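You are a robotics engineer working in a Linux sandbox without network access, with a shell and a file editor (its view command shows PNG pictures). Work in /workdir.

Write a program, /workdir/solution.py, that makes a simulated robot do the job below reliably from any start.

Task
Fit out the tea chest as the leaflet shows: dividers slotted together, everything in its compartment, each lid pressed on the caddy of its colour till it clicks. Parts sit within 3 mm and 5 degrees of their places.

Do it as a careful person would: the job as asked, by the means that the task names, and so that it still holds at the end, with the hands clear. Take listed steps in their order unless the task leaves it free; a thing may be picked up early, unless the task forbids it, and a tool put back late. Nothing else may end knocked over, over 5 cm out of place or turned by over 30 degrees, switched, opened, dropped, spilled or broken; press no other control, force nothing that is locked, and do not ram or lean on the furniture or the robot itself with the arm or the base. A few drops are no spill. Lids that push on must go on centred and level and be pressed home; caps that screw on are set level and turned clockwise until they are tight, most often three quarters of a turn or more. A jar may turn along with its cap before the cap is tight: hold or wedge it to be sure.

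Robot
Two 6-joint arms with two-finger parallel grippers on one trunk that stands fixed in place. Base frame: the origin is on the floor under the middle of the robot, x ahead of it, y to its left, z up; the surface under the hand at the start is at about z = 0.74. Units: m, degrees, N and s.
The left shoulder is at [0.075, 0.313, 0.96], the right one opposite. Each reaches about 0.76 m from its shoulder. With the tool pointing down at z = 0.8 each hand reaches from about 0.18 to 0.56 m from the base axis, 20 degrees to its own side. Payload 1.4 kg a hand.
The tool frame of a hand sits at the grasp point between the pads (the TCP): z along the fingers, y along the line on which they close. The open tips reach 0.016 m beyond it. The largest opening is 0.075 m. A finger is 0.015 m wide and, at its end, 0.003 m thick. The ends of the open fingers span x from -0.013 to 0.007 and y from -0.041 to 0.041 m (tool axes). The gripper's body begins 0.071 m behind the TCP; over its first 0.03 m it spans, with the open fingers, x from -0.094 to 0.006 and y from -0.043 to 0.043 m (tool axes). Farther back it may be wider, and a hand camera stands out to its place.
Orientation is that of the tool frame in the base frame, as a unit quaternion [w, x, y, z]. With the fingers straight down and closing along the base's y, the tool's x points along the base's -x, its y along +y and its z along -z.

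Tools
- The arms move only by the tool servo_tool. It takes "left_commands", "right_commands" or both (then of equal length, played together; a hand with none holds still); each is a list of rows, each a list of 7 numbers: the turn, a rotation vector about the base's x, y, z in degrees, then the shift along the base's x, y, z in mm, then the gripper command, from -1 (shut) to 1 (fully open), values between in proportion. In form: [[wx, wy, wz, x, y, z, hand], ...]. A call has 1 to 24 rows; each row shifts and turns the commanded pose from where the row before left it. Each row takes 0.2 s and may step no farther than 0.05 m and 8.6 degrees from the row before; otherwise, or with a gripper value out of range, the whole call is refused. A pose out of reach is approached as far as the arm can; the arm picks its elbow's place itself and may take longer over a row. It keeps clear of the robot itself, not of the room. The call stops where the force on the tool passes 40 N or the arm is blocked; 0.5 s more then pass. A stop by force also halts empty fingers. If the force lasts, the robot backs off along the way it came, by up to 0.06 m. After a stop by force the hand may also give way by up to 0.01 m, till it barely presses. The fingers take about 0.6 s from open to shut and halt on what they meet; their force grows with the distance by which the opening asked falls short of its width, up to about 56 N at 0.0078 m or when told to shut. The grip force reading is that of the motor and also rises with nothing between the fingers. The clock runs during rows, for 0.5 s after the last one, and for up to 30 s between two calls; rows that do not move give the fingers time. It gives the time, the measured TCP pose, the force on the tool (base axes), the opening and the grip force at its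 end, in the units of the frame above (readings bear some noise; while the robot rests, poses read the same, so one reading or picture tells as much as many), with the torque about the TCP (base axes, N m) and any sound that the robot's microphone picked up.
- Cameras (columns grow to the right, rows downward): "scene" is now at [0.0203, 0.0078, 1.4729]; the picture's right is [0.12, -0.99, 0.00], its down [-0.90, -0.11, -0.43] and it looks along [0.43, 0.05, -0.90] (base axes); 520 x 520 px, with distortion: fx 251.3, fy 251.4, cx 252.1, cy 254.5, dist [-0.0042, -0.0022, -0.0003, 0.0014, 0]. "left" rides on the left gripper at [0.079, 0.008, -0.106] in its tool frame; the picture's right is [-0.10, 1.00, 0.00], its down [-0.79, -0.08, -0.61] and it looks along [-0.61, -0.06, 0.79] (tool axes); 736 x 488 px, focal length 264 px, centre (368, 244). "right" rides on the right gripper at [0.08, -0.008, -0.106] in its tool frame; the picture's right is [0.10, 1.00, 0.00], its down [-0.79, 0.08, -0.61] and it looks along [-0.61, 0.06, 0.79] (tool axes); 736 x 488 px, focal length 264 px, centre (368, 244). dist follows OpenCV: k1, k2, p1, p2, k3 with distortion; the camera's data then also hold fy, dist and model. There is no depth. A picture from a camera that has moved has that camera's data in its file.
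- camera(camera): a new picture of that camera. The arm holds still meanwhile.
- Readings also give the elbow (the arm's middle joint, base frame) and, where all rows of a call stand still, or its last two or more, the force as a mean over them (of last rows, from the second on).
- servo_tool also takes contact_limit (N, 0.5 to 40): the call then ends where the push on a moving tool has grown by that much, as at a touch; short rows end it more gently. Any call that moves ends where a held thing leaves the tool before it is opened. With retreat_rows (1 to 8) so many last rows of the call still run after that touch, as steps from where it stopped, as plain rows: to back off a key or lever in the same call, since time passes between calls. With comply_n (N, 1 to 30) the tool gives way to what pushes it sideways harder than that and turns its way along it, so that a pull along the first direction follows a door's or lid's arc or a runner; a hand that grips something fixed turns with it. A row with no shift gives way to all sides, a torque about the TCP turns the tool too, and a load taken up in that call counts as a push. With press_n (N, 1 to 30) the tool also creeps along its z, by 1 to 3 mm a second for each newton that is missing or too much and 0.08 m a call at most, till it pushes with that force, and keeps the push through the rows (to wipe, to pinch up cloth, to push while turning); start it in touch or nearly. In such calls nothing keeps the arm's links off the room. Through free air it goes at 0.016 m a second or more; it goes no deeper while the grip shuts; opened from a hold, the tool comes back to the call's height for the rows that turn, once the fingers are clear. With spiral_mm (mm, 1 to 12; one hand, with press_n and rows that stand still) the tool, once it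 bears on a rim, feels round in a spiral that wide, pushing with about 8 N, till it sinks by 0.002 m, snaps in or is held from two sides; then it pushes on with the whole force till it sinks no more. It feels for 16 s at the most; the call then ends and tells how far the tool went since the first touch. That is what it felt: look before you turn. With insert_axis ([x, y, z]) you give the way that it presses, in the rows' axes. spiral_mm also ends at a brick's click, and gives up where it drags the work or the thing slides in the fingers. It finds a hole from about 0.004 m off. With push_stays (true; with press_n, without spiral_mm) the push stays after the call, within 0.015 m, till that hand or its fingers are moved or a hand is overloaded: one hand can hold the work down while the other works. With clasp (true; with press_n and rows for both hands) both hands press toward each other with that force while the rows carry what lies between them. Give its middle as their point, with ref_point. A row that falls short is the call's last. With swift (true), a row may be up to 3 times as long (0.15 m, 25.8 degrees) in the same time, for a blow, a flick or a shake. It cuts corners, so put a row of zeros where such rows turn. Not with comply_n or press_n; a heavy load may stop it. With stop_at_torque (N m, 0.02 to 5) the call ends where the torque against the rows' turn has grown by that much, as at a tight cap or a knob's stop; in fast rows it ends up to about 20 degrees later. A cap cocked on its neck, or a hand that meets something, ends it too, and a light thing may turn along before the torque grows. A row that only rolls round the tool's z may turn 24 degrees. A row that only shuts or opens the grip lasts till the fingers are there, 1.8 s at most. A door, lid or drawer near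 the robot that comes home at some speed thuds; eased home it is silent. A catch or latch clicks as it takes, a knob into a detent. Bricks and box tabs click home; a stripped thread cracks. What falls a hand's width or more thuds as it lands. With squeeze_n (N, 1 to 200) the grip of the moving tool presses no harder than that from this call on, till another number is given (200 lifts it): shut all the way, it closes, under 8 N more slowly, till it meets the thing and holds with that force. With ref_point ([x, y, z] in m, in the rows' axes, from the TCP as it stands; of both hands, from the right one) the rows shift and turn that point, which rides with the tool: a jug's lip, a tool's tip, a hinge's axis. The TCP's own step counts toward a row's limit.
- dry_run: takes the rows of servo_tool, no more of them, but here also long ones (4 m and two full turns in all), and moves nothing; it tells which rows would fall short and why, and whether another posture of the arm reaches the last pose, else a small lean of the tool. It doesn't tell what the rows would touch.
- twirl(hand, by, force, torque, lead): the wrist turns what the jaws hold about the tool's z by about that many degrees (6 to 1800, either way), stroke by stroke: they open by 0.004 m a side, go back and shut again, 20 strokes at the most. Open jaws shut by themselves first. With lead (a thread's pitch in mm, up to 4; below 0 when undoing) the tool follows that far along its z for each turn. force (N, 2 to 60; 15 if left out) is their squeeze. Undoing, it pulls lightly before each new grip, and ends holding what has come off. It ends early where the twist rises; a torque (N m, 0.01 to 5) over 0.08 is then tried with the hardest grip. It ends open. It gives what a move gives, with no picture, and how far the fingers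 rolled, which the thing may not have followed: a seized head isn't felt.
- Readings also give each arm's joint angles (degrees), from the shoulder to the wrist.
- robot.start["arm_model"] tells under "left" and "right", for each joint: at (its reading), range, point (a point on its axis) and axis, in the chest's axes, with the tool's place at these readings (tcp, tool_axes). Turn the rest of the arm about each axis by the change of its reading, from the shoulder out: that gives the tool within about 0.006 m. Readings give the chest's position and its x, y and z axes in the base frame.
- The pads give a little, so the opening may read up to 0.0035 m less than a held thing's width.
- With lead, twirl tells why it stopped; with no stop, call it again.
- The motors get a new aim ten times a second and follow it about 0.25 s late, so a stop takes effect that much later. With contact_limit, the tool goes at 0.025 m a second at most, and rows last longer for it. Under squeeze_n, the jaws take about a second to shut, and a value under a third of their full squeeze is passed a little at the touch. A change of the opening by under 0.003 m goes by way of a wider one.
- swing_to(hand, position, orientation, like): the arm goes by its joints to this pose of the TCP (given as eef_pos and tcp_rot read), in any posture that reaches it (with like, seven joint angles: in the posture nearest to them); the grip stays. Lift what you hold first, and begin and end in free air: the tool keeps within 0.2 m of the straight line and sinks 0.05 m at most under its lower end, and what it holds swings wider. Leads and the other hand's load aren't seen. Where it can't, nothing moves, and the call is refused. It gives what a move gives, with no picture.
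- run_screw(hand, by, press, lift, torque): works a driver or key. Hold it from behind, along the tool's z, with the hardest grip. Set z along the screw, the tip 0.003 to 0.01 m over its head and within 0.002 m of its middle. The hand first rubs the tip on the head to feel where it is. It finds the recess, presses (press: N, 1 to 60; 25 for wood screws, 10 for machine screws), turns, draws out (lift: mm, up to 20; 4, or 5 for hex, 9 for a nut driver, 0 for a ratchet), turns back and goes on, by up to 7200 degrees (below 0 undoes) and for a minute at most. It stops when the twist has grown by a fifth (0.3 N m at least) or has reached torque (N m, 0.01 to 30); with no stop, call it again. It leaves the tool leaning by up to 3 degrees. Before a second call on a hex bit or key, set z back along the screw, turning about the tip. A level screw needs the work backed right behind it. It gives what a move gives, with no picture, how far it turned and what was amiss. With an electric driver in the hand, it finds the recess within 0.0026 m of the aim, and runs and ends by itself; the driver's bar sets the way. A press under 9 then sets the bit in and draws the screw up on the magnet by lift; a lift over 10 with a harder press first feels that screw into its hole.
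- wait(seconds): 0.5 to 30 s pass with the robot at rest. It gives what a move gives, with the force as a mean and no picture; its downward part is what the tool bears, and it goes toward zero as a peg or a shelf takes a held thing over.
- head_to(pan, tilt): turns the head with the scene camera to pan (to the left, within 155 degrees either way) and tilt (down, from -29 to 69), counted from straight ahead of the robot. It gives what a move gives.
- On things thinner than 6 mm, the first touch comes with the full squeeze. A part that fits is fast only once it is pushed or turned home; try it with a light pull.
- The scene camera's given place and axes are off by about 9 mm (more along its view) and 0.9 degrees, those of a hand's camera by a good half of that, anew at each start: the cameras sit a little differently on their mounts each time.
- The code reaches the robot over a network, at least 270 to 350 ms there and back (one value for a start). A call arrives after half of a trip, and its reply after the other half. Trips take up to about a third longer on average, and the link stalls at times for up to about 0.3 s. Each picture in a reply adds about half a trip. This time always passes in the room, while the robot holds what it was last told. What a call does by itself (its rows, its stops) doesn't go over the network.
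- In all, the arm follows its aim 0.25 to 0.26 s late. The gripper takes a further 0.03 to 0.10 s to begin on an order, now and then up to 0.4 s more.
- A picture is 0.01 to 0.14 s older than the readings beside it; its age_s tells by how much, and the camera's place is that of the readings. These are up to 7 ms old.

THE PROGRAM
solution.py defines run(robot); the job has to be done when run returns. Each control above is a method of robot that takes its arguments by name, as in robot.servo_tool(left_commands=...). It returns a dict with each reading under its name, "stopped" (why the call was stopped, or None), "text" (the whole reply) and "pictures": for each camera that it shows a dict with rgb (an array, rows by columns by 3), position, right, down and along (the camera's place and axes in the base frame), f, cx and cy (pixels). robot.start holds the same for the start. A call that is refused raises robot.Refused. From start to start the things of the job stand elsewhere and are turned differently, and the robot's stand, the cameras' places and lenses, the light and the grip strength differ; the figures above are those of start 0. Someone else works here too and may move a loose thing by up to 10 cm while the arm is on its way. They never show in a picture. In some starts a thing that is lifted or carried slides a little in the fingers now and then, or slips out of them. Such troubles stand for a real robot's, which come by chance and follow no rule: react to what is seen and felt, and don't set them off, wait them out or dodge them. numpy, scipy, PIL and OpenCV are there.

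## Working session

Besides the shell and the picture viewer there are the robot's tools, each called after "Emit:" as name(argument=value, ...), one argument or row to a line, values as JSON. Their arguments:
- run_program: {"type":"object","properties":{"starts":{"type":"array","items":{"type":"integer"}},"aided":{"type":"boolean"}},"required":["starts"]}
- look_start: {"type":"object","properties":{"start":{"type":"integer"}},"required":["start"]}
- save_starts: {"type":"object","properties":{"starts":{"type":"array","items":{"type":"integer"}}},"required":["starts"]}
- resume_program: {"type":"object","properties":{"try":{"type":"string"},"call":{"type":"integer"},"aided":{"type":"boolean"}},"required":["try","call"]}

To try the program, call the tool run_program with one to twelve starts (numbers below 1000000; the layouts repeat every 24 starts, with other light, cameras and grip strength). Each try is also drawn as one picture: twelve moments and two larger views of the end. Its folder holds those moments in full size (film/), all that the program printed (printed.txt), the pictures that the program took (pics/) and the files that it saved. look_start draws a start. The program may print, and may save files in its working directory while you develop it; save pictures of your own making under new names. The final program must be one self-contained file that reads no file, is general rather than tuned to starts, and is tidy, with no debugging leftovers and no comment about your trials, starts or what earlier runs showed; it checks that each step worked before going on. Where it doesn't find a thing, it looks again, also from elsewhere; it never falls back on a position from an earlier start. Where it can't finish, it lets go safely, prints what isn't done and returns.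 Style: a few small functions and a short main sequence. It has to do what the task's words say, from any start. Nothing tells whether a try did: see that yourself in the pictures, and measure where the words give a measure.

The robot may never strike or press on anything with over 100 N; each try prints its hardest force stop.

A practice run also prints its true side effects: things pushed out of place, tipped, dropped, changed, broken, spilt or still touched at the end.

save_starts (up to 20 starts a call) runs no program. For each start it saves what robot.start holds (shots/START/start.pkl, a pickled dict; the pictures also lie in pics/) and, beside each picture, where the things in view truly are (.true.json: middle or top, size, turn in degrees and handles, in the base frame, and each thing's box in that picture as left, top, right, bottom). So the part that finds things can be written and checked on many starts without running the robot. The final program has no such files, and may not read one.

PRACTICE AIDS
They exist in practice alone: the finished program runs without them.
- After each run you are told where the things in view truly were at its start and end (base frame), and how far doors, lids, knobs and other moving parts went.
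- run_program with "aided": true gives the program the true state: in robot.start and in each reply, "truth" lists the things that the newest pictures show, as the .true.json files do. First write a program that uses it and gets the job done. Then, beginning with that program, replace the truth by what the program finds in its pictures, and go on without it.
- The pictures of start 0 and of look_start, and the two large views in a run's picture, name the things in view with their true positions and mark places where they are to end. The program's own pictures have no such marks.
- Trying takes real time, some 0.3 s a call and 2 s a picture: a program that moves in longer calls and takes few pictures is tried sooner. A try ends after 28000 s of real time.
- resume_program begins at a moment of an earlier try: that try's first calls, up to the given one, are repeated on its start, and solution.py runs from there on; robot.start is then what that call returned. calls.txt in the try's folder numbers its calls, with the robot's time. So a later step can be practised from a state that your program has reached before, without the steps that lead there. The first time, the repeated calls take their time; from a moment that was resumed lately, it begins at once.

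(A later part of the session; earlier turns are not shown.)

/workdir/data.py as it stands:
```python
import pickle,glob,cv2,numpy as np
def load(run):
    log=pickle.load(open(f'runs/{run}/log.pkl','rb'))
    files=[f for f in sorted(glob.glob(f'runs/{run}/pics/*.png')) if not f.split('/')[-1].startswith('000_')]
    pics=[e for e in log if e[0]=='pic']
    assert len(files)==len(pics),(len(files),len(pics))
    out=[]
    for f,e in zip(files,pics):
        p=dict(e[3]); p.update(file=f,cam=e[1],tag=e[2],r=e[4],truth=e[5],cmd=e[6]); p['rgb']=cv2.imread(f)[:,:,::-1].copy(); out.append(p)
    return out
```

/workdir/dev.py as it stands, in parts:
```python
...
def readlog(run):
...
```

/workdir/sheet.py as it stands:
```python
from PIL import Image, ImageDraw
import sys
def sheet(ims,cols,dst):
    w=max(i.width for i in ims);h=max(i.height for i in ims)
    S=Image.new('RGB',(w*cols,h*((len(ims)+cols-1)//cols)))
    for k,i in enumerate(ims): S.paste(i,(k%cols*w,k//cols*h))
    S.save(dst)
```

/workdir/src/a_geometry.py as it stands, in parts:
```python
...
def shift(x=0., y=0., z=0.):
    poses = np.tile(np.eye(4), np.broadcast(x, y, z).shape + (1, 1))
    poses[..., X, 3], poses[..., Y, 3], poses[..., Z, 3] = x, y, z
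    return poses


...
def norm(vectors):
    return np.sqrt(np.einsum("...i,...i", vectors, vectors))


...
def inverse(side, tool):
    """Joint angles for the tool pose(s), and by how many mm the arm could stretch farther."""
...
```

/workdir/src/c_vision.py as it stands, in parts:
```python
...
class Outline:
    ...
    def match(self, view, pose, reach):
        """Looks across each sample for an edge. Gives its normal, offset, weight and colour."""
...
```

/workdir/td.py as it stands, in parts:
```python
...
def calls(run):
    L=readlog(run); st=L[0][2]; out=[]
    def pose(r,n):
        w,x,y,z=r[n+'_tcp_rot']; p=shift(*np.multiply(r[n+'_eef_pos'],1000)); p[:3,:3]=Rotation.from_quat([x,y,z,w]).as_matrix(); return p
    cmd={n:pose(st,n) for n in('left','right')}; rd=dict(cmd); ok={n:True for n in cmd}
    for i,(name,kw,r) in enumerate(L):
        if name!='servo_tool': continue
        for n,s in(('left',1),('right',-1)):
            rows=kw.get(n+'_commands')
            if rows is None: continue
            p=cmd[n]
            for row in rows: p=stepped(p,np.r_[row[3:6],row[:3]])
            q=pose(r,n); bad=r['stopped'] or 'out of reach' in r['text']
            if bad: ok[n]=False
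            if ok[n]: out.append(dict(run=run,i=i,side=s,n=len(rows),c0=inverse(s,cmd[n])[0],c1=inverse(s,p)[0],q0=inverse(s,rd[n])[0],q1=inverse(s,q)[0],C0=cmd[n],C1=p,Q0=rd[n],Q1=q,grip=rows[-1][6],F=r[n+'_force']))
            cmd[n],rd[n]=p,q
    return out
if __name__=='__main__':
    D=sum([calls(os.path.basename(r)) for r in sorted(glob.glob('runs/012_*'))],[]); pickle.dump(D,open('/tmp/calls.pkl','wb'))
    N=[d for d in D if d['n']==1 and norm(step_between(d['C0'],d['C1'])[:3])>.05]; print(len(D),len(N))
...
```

```bash
cd /workdir; python3 - <<'E'
from dev import *
import re
for run in sorted(glob.glob('runs/012_*')):
    run=os.path.basename(run); L=readlog(run); lines={}
    for l in open(f'runs/{run}/out.txt'):
        m=re.match(r'\[(\d+) ',l)
        if m: lines.setdefault(int(m[1]),[]).append(re.sub(r' +',' ',l.split(']',1)[1].strip())[:75])
    last=None
    for i,(n,k,r) in enumerate(L):
        if n!='servo_tool': continue
        for a,s in(('left',1),('right',-1)):
            if a+'_commands' not in k: continue
            w,x,y,z=r[a+'_tcp_rot']; p=shift(*np.multiply(r[a+'_eef_pos'],1000)); p[:3,:3]=Rotation.from_quat([x,y,z,w]).as_matrix(); q,sl=inverse(s,p)
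            if sl<9 and (len(k[a+'_commands'])>2 or norm(np.array(r[a+'_force']))>12): print(run[9:],i,a[0],'slack %.1f'%sl,'F',r[a+'_force'],(lines.get(i) or [''])[0][:55],'|',(lines.get(i+1) or [''])[0] if L[min(i+1,len(L)-1)][0]=='camera' else '')
E
```

```text
0 104 r slack 6.2 F [-6.9, -5.2, -3.1] move right 21 miss [-4.25 -1.46 -0.24 -0.2 0.34 -0.37]  | chest right [ 3.01 2.63 0.44 -0.25 0.08 0.04] q 0.98 shown 0.38 [0.41 0.52 
0 106 r slack 2.5 F [-13.8, -10.7, -1.3] move right 4 miss [ 5.45 1.06 0.2 0.67 -0.76 0.19] F [- | chest right [ 6.76 13.7 4.1 0.64 -0.62 -1.93] q 0.53 shown 0.40 [0.44 0.97 
0 108 r slack 3.2 F [9.2, 8.0, -1.4] TEXT stopped in row 1 (right hand): the force on the to | 
0 120 l slack 2.3 F [1.8, -1.1, 0.5] move left 13 miss [ 0.69 1.48 -0.29 0.12 0.1 0.06] F [  | chest left [-19. -9.99 -0.21 -0.08 0.15 0.05] q 0.95 shown 0.60 [0.34 0.35 
0 122 l slack 7.3 F [-5.0, 3.9, -1.2] move left 16 miss [-0.7 -2.43 0.24 0.43 -0.25 -0.13] F  | chest left [-0.71 -4.06 -0.9 0.2 -0.06 -0.23] q 1.00 shown 0.37 [0.39 0.6 0
0 134 l slack 7.7 F [-0.7, 0.5, -0.2] move left 5 miss [ 0.4 1.29 -6.85 0.45 0.21 -0.12] F [- | chest left [ 0.34 0.96 -0.78 0.23 -0.04 0.05] q 0.99 shown 0.41 [0.38 0.58 
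1 22 r slack 6.9 F [-4.0, -4.4, -1.4] move right 11 miss [-2.24 2.87 0.72 -0.17 0.25 0.13] F  | fingers right [ 1.09 4.29 0.37 -0.19 -0.08 0.06] 0.99
1 147 r slack 7.6 F [2.3, -1.9, 0.7] move right 20 miss [ 1.05 -0.16 -3.02 0.07 -0.39 -0.3 ] | sight red caddy [ 0.06 3.94 -0.08 0.14 1.09 0.89] q 0.72 0.85 shown 0.95 [0
13 68 r slack 5.9 F [9.0, 6.1, 1.0] move right 26 miss [-1.62 0.24 -2.55 -0.16 0.09 0.04] F | chest right [-0.1 0.1 -0.5 -0.11 0.08 0.05] q 1.00 shown 0.28 [0.57 0.51 0.
13 91 r slack 7.7 F [-3.7, 1.0, 0.0] move right 18 miss [ 1.57 -0.46 3.13 -0.03 -0.34 0.2 ]  | sight yellow caddy [-2.07 0.69 0.83 0.39 0.36 0.34] q 0.72 0.68 shown 1.00 
2 56 r slack 1.2 F [-1.5, 0.2, -0.1] move right 22 miss [ 2.86 3.37 0.52 0.26 -0.33 0.08] F  | sight wood long divider [-2.52 5.09 0.5 1.23 0.33 0.31] q 0.88 0.89 shown 1
2 64 r slack 6.4 F [8.7, 10.8, 1.1] move right 6 miss [ 0.39 0.09 -0.6 0.05 -0.16 0.01] F [ | sight wood long divider [-0.7 0.61 1.28 0.33 -0.54 -0.18] q 0.94 0.93 shown
5 21 r slack 8.9 F [1.3, 2.1, 0.7] move right 21 miss [ 1.91 1.64 -0.11 0.55 0.15 0.29] F  | fingers right [-4.25 -7.09 -1.71 -0.3 0.37 0.47] 0.95
6 56 r slack 5.0 F [0.5, 0.5, 0.7] move right 22 miss [ 2.63 -1.4 -2.22 -0.22 -0.55 0.29]  | sight wood long divider [ 2.25 4.84 3.16 4.96 -0.23 0.08] q 0.85 0.87 shown
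6 83 r slack 7.6 F [-3.9, -1.2, -0.5] move right 4 miss [-0.48 1.58 1.47 0.08 0.26 0.22] F [- | sight wood long divider [-7.02 6.67 0.49 0.62 1.28 2.36] q 0.82 0.97 shown 
6 89 r slack 4.4 F [-11.6, -3.3, -1.7] move right 8 miss [-1.62 1.19 0.66 0.05 0.2 0.28] F [-1 | chest right [-10.69 -9.81 -1.74 -0.37 -0.24 -2.59] q 0.98 shown 0.67 [0.36 
6 232 r slack 8.3 F [-1.6, -0.5, 0.0] move right 6 miss [ 2.03 -2.13 0.22 -0.16 -0.31 -0.06]  | chest right [-0.34 0.3 -1.48 -0.33 -0.14 0.04] q 0.99 shown 0.67 [0.36 0.33
6 284 r slack 8.5 F [-3.3, -0.9, -0.3] move right 6 miss [ 1.17 -0.26 2.32 0.09 -0.28 -0.13] F | chest right [-1.06 0.89 -1.96 -0.35 -0.18 0.12] q 0.99 shown 0.68 [0.36 0.3
6 303 r slack 5.0 F [1.9, 1.7, 0.3] move right 17 miss [-3.35 1.75 -4.48 0.32 0.39 0.74] F  | sight wood short divider [ 0.48 1.84 0.52 0.32 -0.34 -0. ] q 0.89 0.94 show
6 305 r slack 6.6 F [7.1, 10.9, -0.8] move right 3 miss [ 0.96 -0.76 4.62 0.11 0.03 -0.04] F  | sight wood short divider [ 1.69 -1.4 -0.74 -0.13 0.01 -0.19] q 0.89 0.91 sh
6 330 r slack 2.5 F [-0.2, 1.5, 0.8] move right 15 miss [-0.51 0.53 2.06 -0.29 0.05 0.19] F  | sight wood short divider [ 2.18 -0.1 0.74 0.3 0.08 0.07] q 0.89 0.87 shown 
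6 432 l slack 1.5 F [-1.1, 2.9, -0.5] move left 19 miss [ 0.5 -3.04 0.8 0.07 -0.61 -0.24] F [ | chest left [1.37 0.21 0.02 0.18 0.01 0.14] q 0.80 shown 0.94 [0.32 0.32 0.3
6 442 l slack 6.2 F [-2.7, 2.4, 0.7] lean left 12 miss [ 0.94 -1.88 5.69 -0.46 -0.64 0.1 ] F | chest left [ 1.64 1.96 0.07 0.15 -0.1 0.22] q 0.82 shown 0.95 [0.32 0.32 0.
6 454 l slack 8.0 F [-2.6, 3.1, -0.1] lean left 12 miss [ 1.96 0.78 2.84 -0.55 -0.62 0.21] F  | chest left [ 0.65 1.53 0.2 0.14 -0.1 0.27] q 0.82 shown 0.93 [0.32 0.32 0.3
6 465 l slack 5.3 F [-2.1, 2.2, -0.5] lean left 12 miss [ 1.81 -1.21 6.29 -0.34 -0.43 0.12] F | chest left [ 1.62 2.08 0.19 0.16 -0.1 0.32] q 0.82 shown 0.95 [0.32 0.32 0.
6 480 l slack 7.6 F [-3.1, 3.8, -0.2] lean left 12 miss [ 1. -1.44 5.32 -0.55 -0.73 0.26] F [ | chest left [ 1.44 2.28 0.01 0.15 -0.1 0.28] q 0.81 shown 0.95 [0.32 0.32 0.
6 483 l slack 2.6 F [0.0, 0.7, 0.7] move left 6 miss [ 0.93 -1.02 5.99 -0.51 -0.48 -0.12] F | chest left [ 0.44 -0.13 0. 0.21 -0.01 0.07] q 0.79 shown 0.89 [0.32 0.32 0.
6 492 l slack 5.6 F [-1.5, 1.1, 1.4] lean left 12 miss [ 2.28 -1.48 6.55 -0.4 -0.94 0.08] F  | chest left [ 1.82 2.36 -0.08 0.15 -0.08 0.27] q 0.83 shown 0.94 [0.32 0.32 
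6 507 l slack 5.3 F [-6.3, 5.5, 0.2] lean left 12 miss [ 1.64 -1.37 5.29 -0.05 -0.59 0. ] F  | chest left [ 1.86 2.75 -0.21 0.15 -0.1 0.25] q 0.83 shown 0.95 [0.32 0.32 0
6 520 l slack 6.5 F [-3.8, 3.6, -0.1] lean left 12 miss [ 0.78 -0.91 7.2 -0.37 -0.47 0.26] F  | chest left [ 1.93 2.15 -0.2 0.15 -0.09 0.24] q 0.82 shown 0.95 [0.32 0.32 0
6 534 l slack 6.8 F [-3.0, 3.0, 0.3] lean left 12 miss [ 0.47 -2.39 6.15 -0.74 -0.34 -0.15]  | chest left [ 1.99 2.1 -0.28 0.16 -0.08 0.25] q 0.81 shown 0.96 [0.32 0.32 0
6 537 l slack 1.7 F [-2.1, 0.9, -1.1] move left 6 miss [-0.08 -0.73 3.72 -0.2 -0.09 -0.05] F  | chest left [ 0.39 0.08 -0.02 0.18 0.01 0.07] q 0.78 shown 0.93 [0.32 0.32 0
6 546 l slack 5.8 F [2.9, -3.5, 0.5] lean left 12 miss [ 2.34 -0.32 5.85 0.12 -0.61 0.13] F  | chest left [ 1.09 1.54 0.1 0.14 -0.12 0.24] q 0.83 shown 0.93 [0.32 0.32 0.
6 558 l slack 7.6 F [3.1, -2.3, 1.7] lean left 12 miss [ 1.81 0.15 5.2 -0.45 -0.71 0.19] F [ | chest left [ 1.19 1.74 -0.01 0.14 -0.13 0.29] q 0.81 shown 0.93 [0.32 0.32 
6 573 l slack 7.3 F [-2.9, 2.8, -0.1] lean left 12 miss [ 1.81 -1.57 5.89 -0.74 -0.65 0.12] F | chest left [ 0.79 2.08 0.21 0.17 -0.1 0.28] q 0.81 shown 0.94 [0.32 0.32 0.
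6 587 l slack 8.1 F [0.0, -0.7, 0.4] lean left 12 miss [ 2.19 1.1 2.27 -0.04 -0.73 0.22] F [ | chest left [ 0.79 1.44 0.15 0.13 -0.1 0.24] q 0.81 shown 0.93 [0.32 0.32 0.
6 590 l slack 1.2 F [-1.6, 0.7, 0.9] move left 6 miss [ 2.48 -1.58 4.76 -0.13 -0.62 0.06] F  | chest left [ 0.49 0.18 -0.31 0.2 0.02 0.08] q 0.77 shown 0.88 [0.32 0.32 0.
6 600 l slack 6.9 F [-2.1, 1.2, -0.1] lean left 12 miss [ 1.85 -0. 3.97 0.24 -0.65 0.15] F [- | chest left [ 1.26 1.28 0.02 0.13 -0.12 0.2 ] q 0.79 shown 0.93 [0.32 0.32 0
6 610 l slack 8.5 F [-0.3, 0.5, -0.2] lean left 12 miss [ 1.41 -2.05 8.48 -0.64 -0.58 0.35] F | chest left [ 1.48 1.63 0.09 0.14 -0.09 0.24] q 0.81 shown 0.94 [0.32 0.32 0
6 624 l slack 8.7 F [-2.4, 2.8, 0.4] lean left 12 miss [ 1.11 1.07 -2.54 0.26 -0.34 0.5 ] F  | chest left [-0.01 1.84 0.11 0.14 -0.1 0.4 ] q 0.82 shown 0.92 [0.32 0.32 0.
6 629 l slack 1.0 F [-1.2, 1.4, -0.4] move left 7 miss [-1.48 -0.68 -8.95 0.53 0.65 0.29] F [ | chest right [-2.2 -2.46 -0.46 -0.54 0.13 -0. ] q 0.85 shown 0.84 [0.33 0.33
6 681 r slack 3.3 F [-3.1, -1.4, -1.6] move right 11 miss [-0.73 -1.24 -3.56 -0.46 0.38 -0.43] | chest right [ 0.68 -0.66 -0.1 -0.35 -0.01 -0.16] q 0.98 shown 0.27 [0.37 0.
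6 683 r slack 8.0 F [2.1, 1.2, -1.1] move right 4 miss [-0.44 -0.13 -2.49 -0.17 0.31 0.04] F | chest right [ 0.43 -0.07 -0.32 -0.2 0.01 -0.1 ] q 0.96 shown 0.30 [0.34 0.3
6 694 r slack 0.6 F [0.1, -0.1, -0.7] move right 6 miss [ 4.08 -0.1 10.99 0.25 -1.1 -0.3 ] F  | chest right [-0.73 1.68 -0.23 -0.36 0.02 0.37] q 0.98 shown 0.23 [0.45 0.41
6 696 r slack 8.9 F [-13.6, -7.7, -1.4] move right 5 miss [-0.7 -0.96 -8.42 -0.46 0.73 -0.01] F | chest right [-0.24 0.16 -0.38 -0.16 0.03 -0.16] q 0.94 shown 0.30 [0.34 0.3
6 806 r slack 7.0 F [2.9, -0.3, 0.1] move right 15 miss [ 1.14 3.12 1.57 0.48 -0.19 0.24] F  | chest right [-0.74 1.17 -0.52 -0.19 0.44 0.29] q 0.93 shown 0.62 [0.34 0.33
8 79 r slack 8.9 F [-0.4, -0.5, -0.1] move right 13 miss [ 4.47 -2.51 -3.47 -0.32 0.22 -0.21] | chest right [ 0.38 -0.17 -0.3 -0.05 0.05 -0.05] q 1.00 shown 0.28 [0.49 0.5
8 118 r slack 3.5 F [-4.7, 0.4, -0.1] move right 18 miss [ 0.69 -4.66 1.32 0.12 -0.29 -0.23]  | sight yellow caddy [-2.13 0.03 0.33 -0.15 0.11 2.69] q 0.94 0.94 shown 0.31
8 120 r slack 8.0 F [0.9, -0.7, 0.8] move right 6 miss [ 0.65 2.12 1.06 -0.05 0.11 -0.08] F  | sight yellow caddy [ 3.14 0.26 -0.94 0.1 0.31 -1. ] q 0.63 0.83 shown 0.90 
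8 123 r slack 2.9 F [-4.7, 0.6, 0.7] move right 2 miss [ 1.45 -0.77 2.65 -0.22 -0.25 0.18] F | 
8 124 r slack 3.8 F [13.3, -1.3, -4.8] nudge [-0.5 -2.84 -1.31 0.1 -0.12 -0.04] | 
8 183 r slack 1.7 F [3.7, -0.9, -1.4] move right 20 miss [-0.53 -4.05 -1.11 -0.56 -0.05 -0.28 | sight green lid [ 2.41 7. 3.3 -0.78 1.02 -1.19] q 0.88 0.99 shown 1.00 [0.4
8 185 r slack 3.5 F [-2.2, 1.0, 0.5] move right 6 miss [ 0.84 3.81 2.96 0.35 -0.24 0.49] F [ | sight green lid [ 0.38 1.09 0.98 0.33 -1.35 1.74] q 0.91 0.94 shown 1.00 [0
8 188 r slack 6.0 F [14.6, -9.3, -1.9] nudge [ 0.76 0.17 -1.9 0. 0.05 -0.08] | 
8 189 r slack 8.4 F [1.2, -1.1, 1.3] move right 3 miss [ 1.13 -1.41 1.81 -0.42 -0.43 0.08] F | 
8 191 r slack 7.9 F [14.6, -9.2, -0.5] nudge [ 1.25 -1.91 2.6 -0.39 -0.44 -0.02] | 
8 192 r slack 7.0 F [-13.1, 9.6, 3.3] nudge [ 1.46 -1.03 1.12 -0.33 -0.08 0.09] | 
8 281 r slack 4.8 F [-8.5, -4.1, -1.5] move right 7 miss [ -8.33 -4.77 -13.58 -2.05 1.72 -0.25 | chest right [ 0.93 0.17 -0.41 0.11 0.06 0.06] q 1.00 shown 0.27 [0.37 0.44 
```

```bash
cd /workdir && ls && wc -l src/* && cat src/a_geometry.py src/b_shapes.py
```

```text
__pycache__
cams.pkl
crop.py
data.py
dev.py
fit0.py
fit2.pkl
kin.py
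lagdata.py
layouts.pkl
lg.sh
lib0.py
lids.pkl
m1.py
m2.py
m3.py
mk.sh
mock.py
mock2.py
old
pics
prof.py
rp.py
runs
sh.py
sheet.py
shots
solution.py
src
start0
t1.py
t2.py
t3.py
t4.py
t5.py
t6.py
t7.py
t8.py
t9.py
ta.py
tb.py
tc.py
td.py
te.py
tf.py
v
zdev.py
  150 src/a_geometry.py
  174 src/b_shapes.py
  300 src/c_vision.py
  232 src/d_arm.py
  151 src/e_survey.py
  138 src/f_detect.py
  110 src/g_plan.py
  159 src/h_bench.py
  179 src/i_skills.py
   71 src/z_main.py
 1664 total
"""Fits out the tea chest: dividers, caddies, lids, then the jars and the carton.

Lengths are in mm, angles in degrees, and a pose is a 4 x 4 matrix in the base frame.
The arms' readings are only roughly true, so each arm is first calibrated against the
chest, and every grasp and placement is then aimed from pictures of the hand cameras.
"""
import copy
import itertools

import cv2
import numpy as np
from scipy.optimize import least_squares
from scipy.spatial.transform import Rotation

cv2.setNumThreads(1)
X, Y, Z = 0, 1, 2
RANDOM = np.random.default_rng(1)


class Setback(Exception):
    """A step did not work out and has to be planned anew."""


# ---------------------------------------------------------------- geometry

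def shift(x=0., y=0., z=0.):
    poses = np.tile(np.eye(4), np.broadcast(x, y, z).shape + (1, 1))
    poses[..., X, 3], poses[..., Y, 3], poses[..., Z, 3] = x, y, z
    return poses


def turn(axis, angle):
    angle = np.radians(angle)
    a, b = (axis + 1) % 3, (axis + 2) % 3
    poses = np.tile(np.eye(4), angle.shape + (1, 1))
    poses[..., a, a] = poses[..., b, b] = np.cos(angle)
    poses[..., b, a], poses[..., a, b] = np.sin(angle), -np.sin(angle)
    return poses


def twist(vector):
    """The pose(s) of a shift and a rotation vector, given as six numbers."""
    vector = np.array(vector, float)
    poses = shift(*vector[..., :3].T)
    poses[..., :3, :3] = Rotation.from_rotvec(vector[..., 3:], degrees=True).as_matrix()
    return poses


def untwist(pose):
    rotation = Rotation.from_matrix(pose[..., :3, :3]).as_rotvec(degrees=True)
    return np.concatenate([pose[..., :3, 3], rotation], -1)


def inv(pose):
    return np.linalg.inv(pose)


def norm(vectors):
    return np.sqrt(np.einsum("...i,...i", vectors, vectors))


def unit(vectors):
    return vectors / np.maximum(norm(vectors), 1e-9)[..., None]


def place_of(pose):
    return pose[..., :3, 3]


def rotate(pose, vectors):
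    return vectors @ np.swapaxes(pose[..., :3, :3], -1, -2)


def apply(pose, points):
    """Points in the frame of one pose, or of each of many, as seen from outside."""
    return rotate(pose, points) + (pose[..., None, :3, 3] if pose.ndim > 2 else pose[:3, 3])


def step_between(a, b):
    """The shift and the rotation vector, in base axes, that lead from pose a to pose b."""
    return np.concatenate([place_of(b) - place_of(a), untwist(b @ inv(a))[..., 3:]], -1)


def stepped(pose, step):
    return shift(*(place_of(pose) + step[:3])) @ twist([0, 0, 0, *step[3:]]) \
        @ shift(*-place_of(pose)) @ pose


def heading_of(pose):
    return np.degrees(np.arctan2(pose[..., Y, X], pose[..., X, X]))


def lean_of(pose):
    return np.degrees(np.arccos(np.clip(pose[..., Z, Z], -1, 1)))


def grid(*axes):
    """All combinations of the values, as one flat array for each axis."""
    return [values.ravel() for values in np.meshgrid(*axes, indexing="ij")]


def pointing(heading, tilt):
    """The tool's attitude with the fingers tilted from straight down toward a heading."""
    return turn(Z, heading) @ turn(Y, 180. - np.asarray(tilt))


# ---------------------------------------------------------------- kinematics

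LOWEST = np.array([-148., -88, 2, -88, 2, -118])
HIGHEST = np.array([173., 118, 175, 88, 178, 118])
UPPER_ARM, FOREARM, WRIST = 264., np.hypot(60, 245), 74.
ELBOW_BEND = np.degrees(np.arctan2(60, 245))
HAND = (44., 0., 166.3)


def shoulder(side):
    return np.array([60., 300. * side, 960.])


def forward(side, joints):
    q = np.moveaxis(joints, -1, 0)
    return (shift(*shoulder(side)) @ turn(Z, -side * q[0]) @ shift(x=20)
            @ turn(Y, q[1]) @ shift(z=UPPER_ARM) @ turn(Y, q[2]) @ shift(-60, 0, 245)
            @ turn(Y, q[3]) @ shift(z=WRIST) @ turn(X, -side * q[4]) @ turn(Y, q[5])
            @ turn(X, 90. * side) @ shift(*HAND))


def inverse(side, tool):
    """Joint angles for the tool pose(s), and by how many mm the arm could stretch farther."""
    wrist = place_of(tool @ inv(shift(*HAND))) - shoulder(side)
    bearing = np.degrees(np.arctan2(wrist[..., Y], wrist[..., X]))
    m = turn(Z, -bearing) @ tool @ turn(X, -90. * side)
    pitch = np.arctan2(-side * m[..., 0, 1], -side * m[..., 2, 1]) % (2 * np.pi)
    swing = np.arccos(np.clip(m[..., 1, 1], -1, 1))
    roll = np.arctan2(-side * m[..., 1, 0], side * m[..., 1, 2])
    out = norm(wrist[..., :2]) - 20 - WRIST * np.sin(pitch)
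    up = wrist[..., Z] - WRIST * np.cos(pitch)
    span = np.hypot(out, up)
    cosine = (span ** 2 - UPPER_ARM ** 2 - FOREARM ** 2) / (2 * UPPER_ARM * FOREARM)
    bend = np.arccos(np.clip(cosine, -1, 1))
    lift = np.arctan2(out, up) - np.arctan2(FOREARM * np.sin(bend),
                                            UPPER_ARM + FOREARM * np.cos(bend))
    elbow = bend + np.radians(ELBOW_BEND)
    rest = np.degrees([lift, elbow, pitch - lift - elbow, swing, roll])
    return np.stack([-side * bearing, *rest], -1), UPPER_ARM + FOREARM - span


def jacobian(side, joints):
    """The tool's shift and turn for one degree of each joint, as columns."""
    return step_between(forward(side, joints), forward(side, joints + .01 * np.eye(6))).T / .01


# ---------------------------------------------------------------- shapes

# Colours as hue, its spread, and the ranges of saturation and of brightness (table = 1).
COLOURS = {
    "brown": (25, 9, (.17, .8), (.04, .85)), "wood": (44, 6, (.35, 1.15), (.15, 1.6)),
    "green": (136, 22, (.3, 9), (.08, 9)), "yellow": (55, 7, (.85, 9), (.15, 9)),
    "red": (4, 9, (.55, 9), (.15, 9)), "blue": (211, 16, (.35, 9), (.08, 9)),
    "purple": (280, 18, (.25, 9), (.08, 9)), "pink": (-24, 13, (.2, .75), (.2, 9)),
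    "amber": (41, 7, (.95, 9), (.15, 9)), "dark": (0, 999, (-1, .6), (-1, .33)),
    "white": (0, 999, (-1, .2), (.4, 9)), "honey": (39, 6, (.5, 9), (.15, 9)),
    "grey": (0, 999, (-1, .45), (-1, .52)),
}
EDGE_STEP = 3.
CIRCLE = turn(Z, np.arange(0, 360, 8))[:, :3, X]


def samples(points, along, outward, colour):
    """Edge samples as rows: point, direction, the side facing out, and the colour inside."""
    rows = np.empty((len(points), 10))
    rows[:, :3], rows[:, 3:6], rows[:, 6:9] = points, along, outward
    rows[:, 9] = list(COLOURS).index(colour) if colour else -1
    return [rows]


def line(start, end, outward, colour=None, step=EDGE_STEP):
    span = np.subtract(end, start)
    count = int(np.clip(norm(span) / step, 2, 50))
    return samples(start + np.outer((np.arange(count) + .5) / count, span), unit(span), outward, colour)


def box_edges(eye, low, high, colour):
    """The edges of a box that show from the eye; those of its outline bear its colour."""
    corners, edges = np.array([low, high], float), []
    for along, i, j in itertools.product(range(3), (0, 1), (0, 1)):
        a, b = (along + 1) % 3, (along + 2) % 3
        ends, outward = corners.copy(), np.zeros(3)
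        ends[:, a], ends[:, b] = corners[i, a], corners[j, b]
        outward[a], outward[b] = 2 * i - 1, 2 * j - 1
        ray = eye - ends.mean(0)
        widths = (ray * outward)[[a, b]] * (corners[1] - corners[0])[[b, a]] / (ray @ ray)
        if widths.min() > .012:
            edges += line(*ends, outward, step=2 * EDGE_STEP)
        elif widths.max() > 0 > widths.min():
            edges += line(*ends, outward, colour)
    return edges


def rim_edges(eye, radius, height, up, colour, cap=None, flat=True):
    """The circle that ends a cylinder at its top (up = 1) or foot; if flat, an end face shows."""
    points, along = CIRCLE * radius + [0, 0, height], np.cross([0, 0, 1], CIRCLE)
    near = np.sum((eye - points) * CIRCLE, 1) > 0
    if not flat or (eye[Z] - height) * up <= 0:
        return samples(points[near], along[near], (0, 0, up), colour)
    return (samples(points[near], along[near], CIRCLE[near], None if cap == colour else cap)
            + samples(points[~near], along[~near], CIRCLE[~near], cap))


def wall_edges(eye, radius, low, high, colour):
    """The two straight outlines of a cylinder."""
    if norm(eye[:2]) < 1.2 * radius:
        return []
    edges, spread = [], np.arccos(radius / norm(eye[:2]))
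    for angle in np.arctan2(eye[Y], eye[X]) + np.array([spread, -spread]):
        radial = np.array([np.cos(angle), np.sin(angle), 0])
        edges += line(radial * radius + [0, 0, low], radial * radius + [0, 0, high], radial, colour)
    return edges


def band_edges(eye, radius, low, high, colour):
    return (wall_edges(eye, radius, low, high, colour)
            + rim_edges(eye, radius, low, -1, colour, flat=False)
            + rim_edges(eye, radius, high, 1, colour, flat=False))


def chest_edges(eye, colour):
    edges = box_edges(eye, (-65, -149, 0), (65, 149, 45), colour)
    if -65 - eye[X] > .25 * norm(eye) ** 2 / 200:
        corners = np.array([(-65.5, y, z) for y, z in ((-40, 10.5), (40, 10.5), (40, 34.5), (-40, 34.5))])
        for start, end in zip(corners, np.roll(corners, 1, 0)):
            edges += line(start, end, (start + end) / 2 - corners.mean(0), "wood")
    return edges


def long_edges(eye, colour):
    return box_edges(eye, (-141.5, -2, 0), (141.5, 2, 38), colour)


def short_edges(eye, colour):
    return box_edges(eye, (-57.5, -2, 0), (57.5, 2, 38), colour)


def carton_edges(eye, colour):
    return box_edges(eye, (-23.3, -23.3, 0), (23.3, 23.3, 57.8), colour)


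def lid_edges(eye, colour):
    return (wall_edges(eye, 24.5, 0, 15, colour) + rim_edges(eye, 24.5, 0, -1, colour, colour)
            + rim_edges(eye, 24.1, 15.7, 1, colour, colour))


def caddy_edges(eye, colour):
    return (rim_edges(eye, 23, 0, -1, colour) + wall_edges(eye, 23, 1, 9, colour)
            + rim_edges(eye, 23, 10, 1, colour, flat=False) + wall_edges(eye, 23, 11, 32, None)
            + band_edges(eye, 23, 32.5, 47.5, colour) + wall_edges(eye, 21.45, 50, 58, None)
            + rim_edges(eye, 19.3, 59.3, 1, None, "dark"))


def jar_edges(eye, colour):
    body, cap, top = ("honey", "dark", "grey") if colour == "amber" else (colour,) * 3
    label = (rim_edges(eye, 21, 11, 1, body, flat=False)
             + rim_edges(eye, 21, 31, -1, body, flat=False)) if colour == "amber" else []
    return (rim_edges(eye, 21, .5, -1, body, body) + wall_edges(eye, 21, 1, 10, body) + label
            + wall_edges(eye, 21, 11, 31, None) + wall_edges(eye, 21, 32, 41, body)
            + rim_edges(eye, 20.3, 47, -1, cap, flat=False) + wall_edges(eye, 20.3, 48, 57, cap)
            + rim_edges(eye, 20.1, 57.5, 1, top, top))


# Each kind's edges, its size, and whether it is round. Its origin is the middle of its foot.
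KINDS = {
    "chest": (chest_edges, (130, 298, 45), False),
    "long divider": (long_edges, (283, 4, 38), False),
    "short divider": (short_edges, (115, 4, 38), False),
    "carton": (carton_edges, (47, 47, 58), False),
    "caddy": (caddy_edges, (46, 46, 60), True),
    "lid": (lid_edges, (49, 49, 16), True),
    "jar": (jar_edges, (42, 42, 58), True),
}

# A finger's cross-sections: place along the tool's z, back edge along x, thickness.
FINGER = np.array([(16, -3, 2.9), (0, -17, 5.7), (-10.6, -28, 7.6), (-36, -53, 18.3),
                   (-46.5, -71, 22.6), (-58, -94, 23.5), (-70, -94, 24)])
FINGER_FRONT = 6.9
FULL_OPENING = 75.


def finger_sections(opening):
    """The corners of both fingers' cross-sections, as [finger, section, corner, xyz]."""
    return np.array([[[(x, side * (opening / 2 + y), z)
                       for x in (FINGER_FRONT, back) for y in (0, thickness)]
                      for z, back, thickness in FINGER] for side in (-1, 1)])


def finger_edges(opening):
    """The fingers' outlines as their own camera sees them."""
    edges = []
    for side, finger in zip((-1, 1), finger_sections(opening)):
        edges += line(finger[0, 1], finger[2, 1], (0, side, 0), "dark", 2)
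        edges += line(finger[2, 1], finger[4, 1], (0, side, 0), "dark")
        edges += line((-14.5, side * opening / 2, 3), (-46, side * (opening / 2 + 2.2), -28),
                      (0, -side, 0), "dark")
    return edges


def hand_points(opening):
    """Points on the fingers, the gripper's body, the wrist and the camera, in the tool frame."""
    sections = finger_sections(opening)
    tips = [sections[:, 0] + share * (sections[:, 1] - sections[:, 0]) for share in (.3, .6)]
    sections = np.concatenate([np.stack(tips, 1), sections, (sections[:, 2:3] + sections[:, 3:4]) / 2], 1)
    middles = (sections[:, :, :2] + sections[:, :, 2:]) / 2
    body = grid((-94, -44, 7), (-44, 0, 44), (-71, -100))
    wrist = grid((-76, -12), (-32, 32), (-150, -200))
    camera = grid((66, 94), (-22, 22), (-98, -128))
    return np.vstack([sections.reshape(-1, 3), middles.reshape(-1, 3), *map(np.transpose, (body, wrist, camera))])


def hand_solids(tool, opening):
    """Boxes that hold a hand, to tell what it hides and where another hand cannot go."""
    boxes = [((-44, 0, -86), (51, 45, 17)), ((-44, 0, -170), (34, 34, 70)), ((45, 0, -116), (50, 22, 18))]
    for (tip, _, _), (root, back, thickness) in zip(FINGER[:-1], FINGER[1:]):
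        boxes += [(((FINGER_FRONT + back) / 2, side * (opening + thickness) / 2, (tip + root) / 2),
                   ((FINGER_FRONT - back) / 2, thickness / 2, (tip - root) / 2)) for side in (-1, 1)]
    return [(tool @ shift(*at), np.array(half), False) for at, half in boxes]
```

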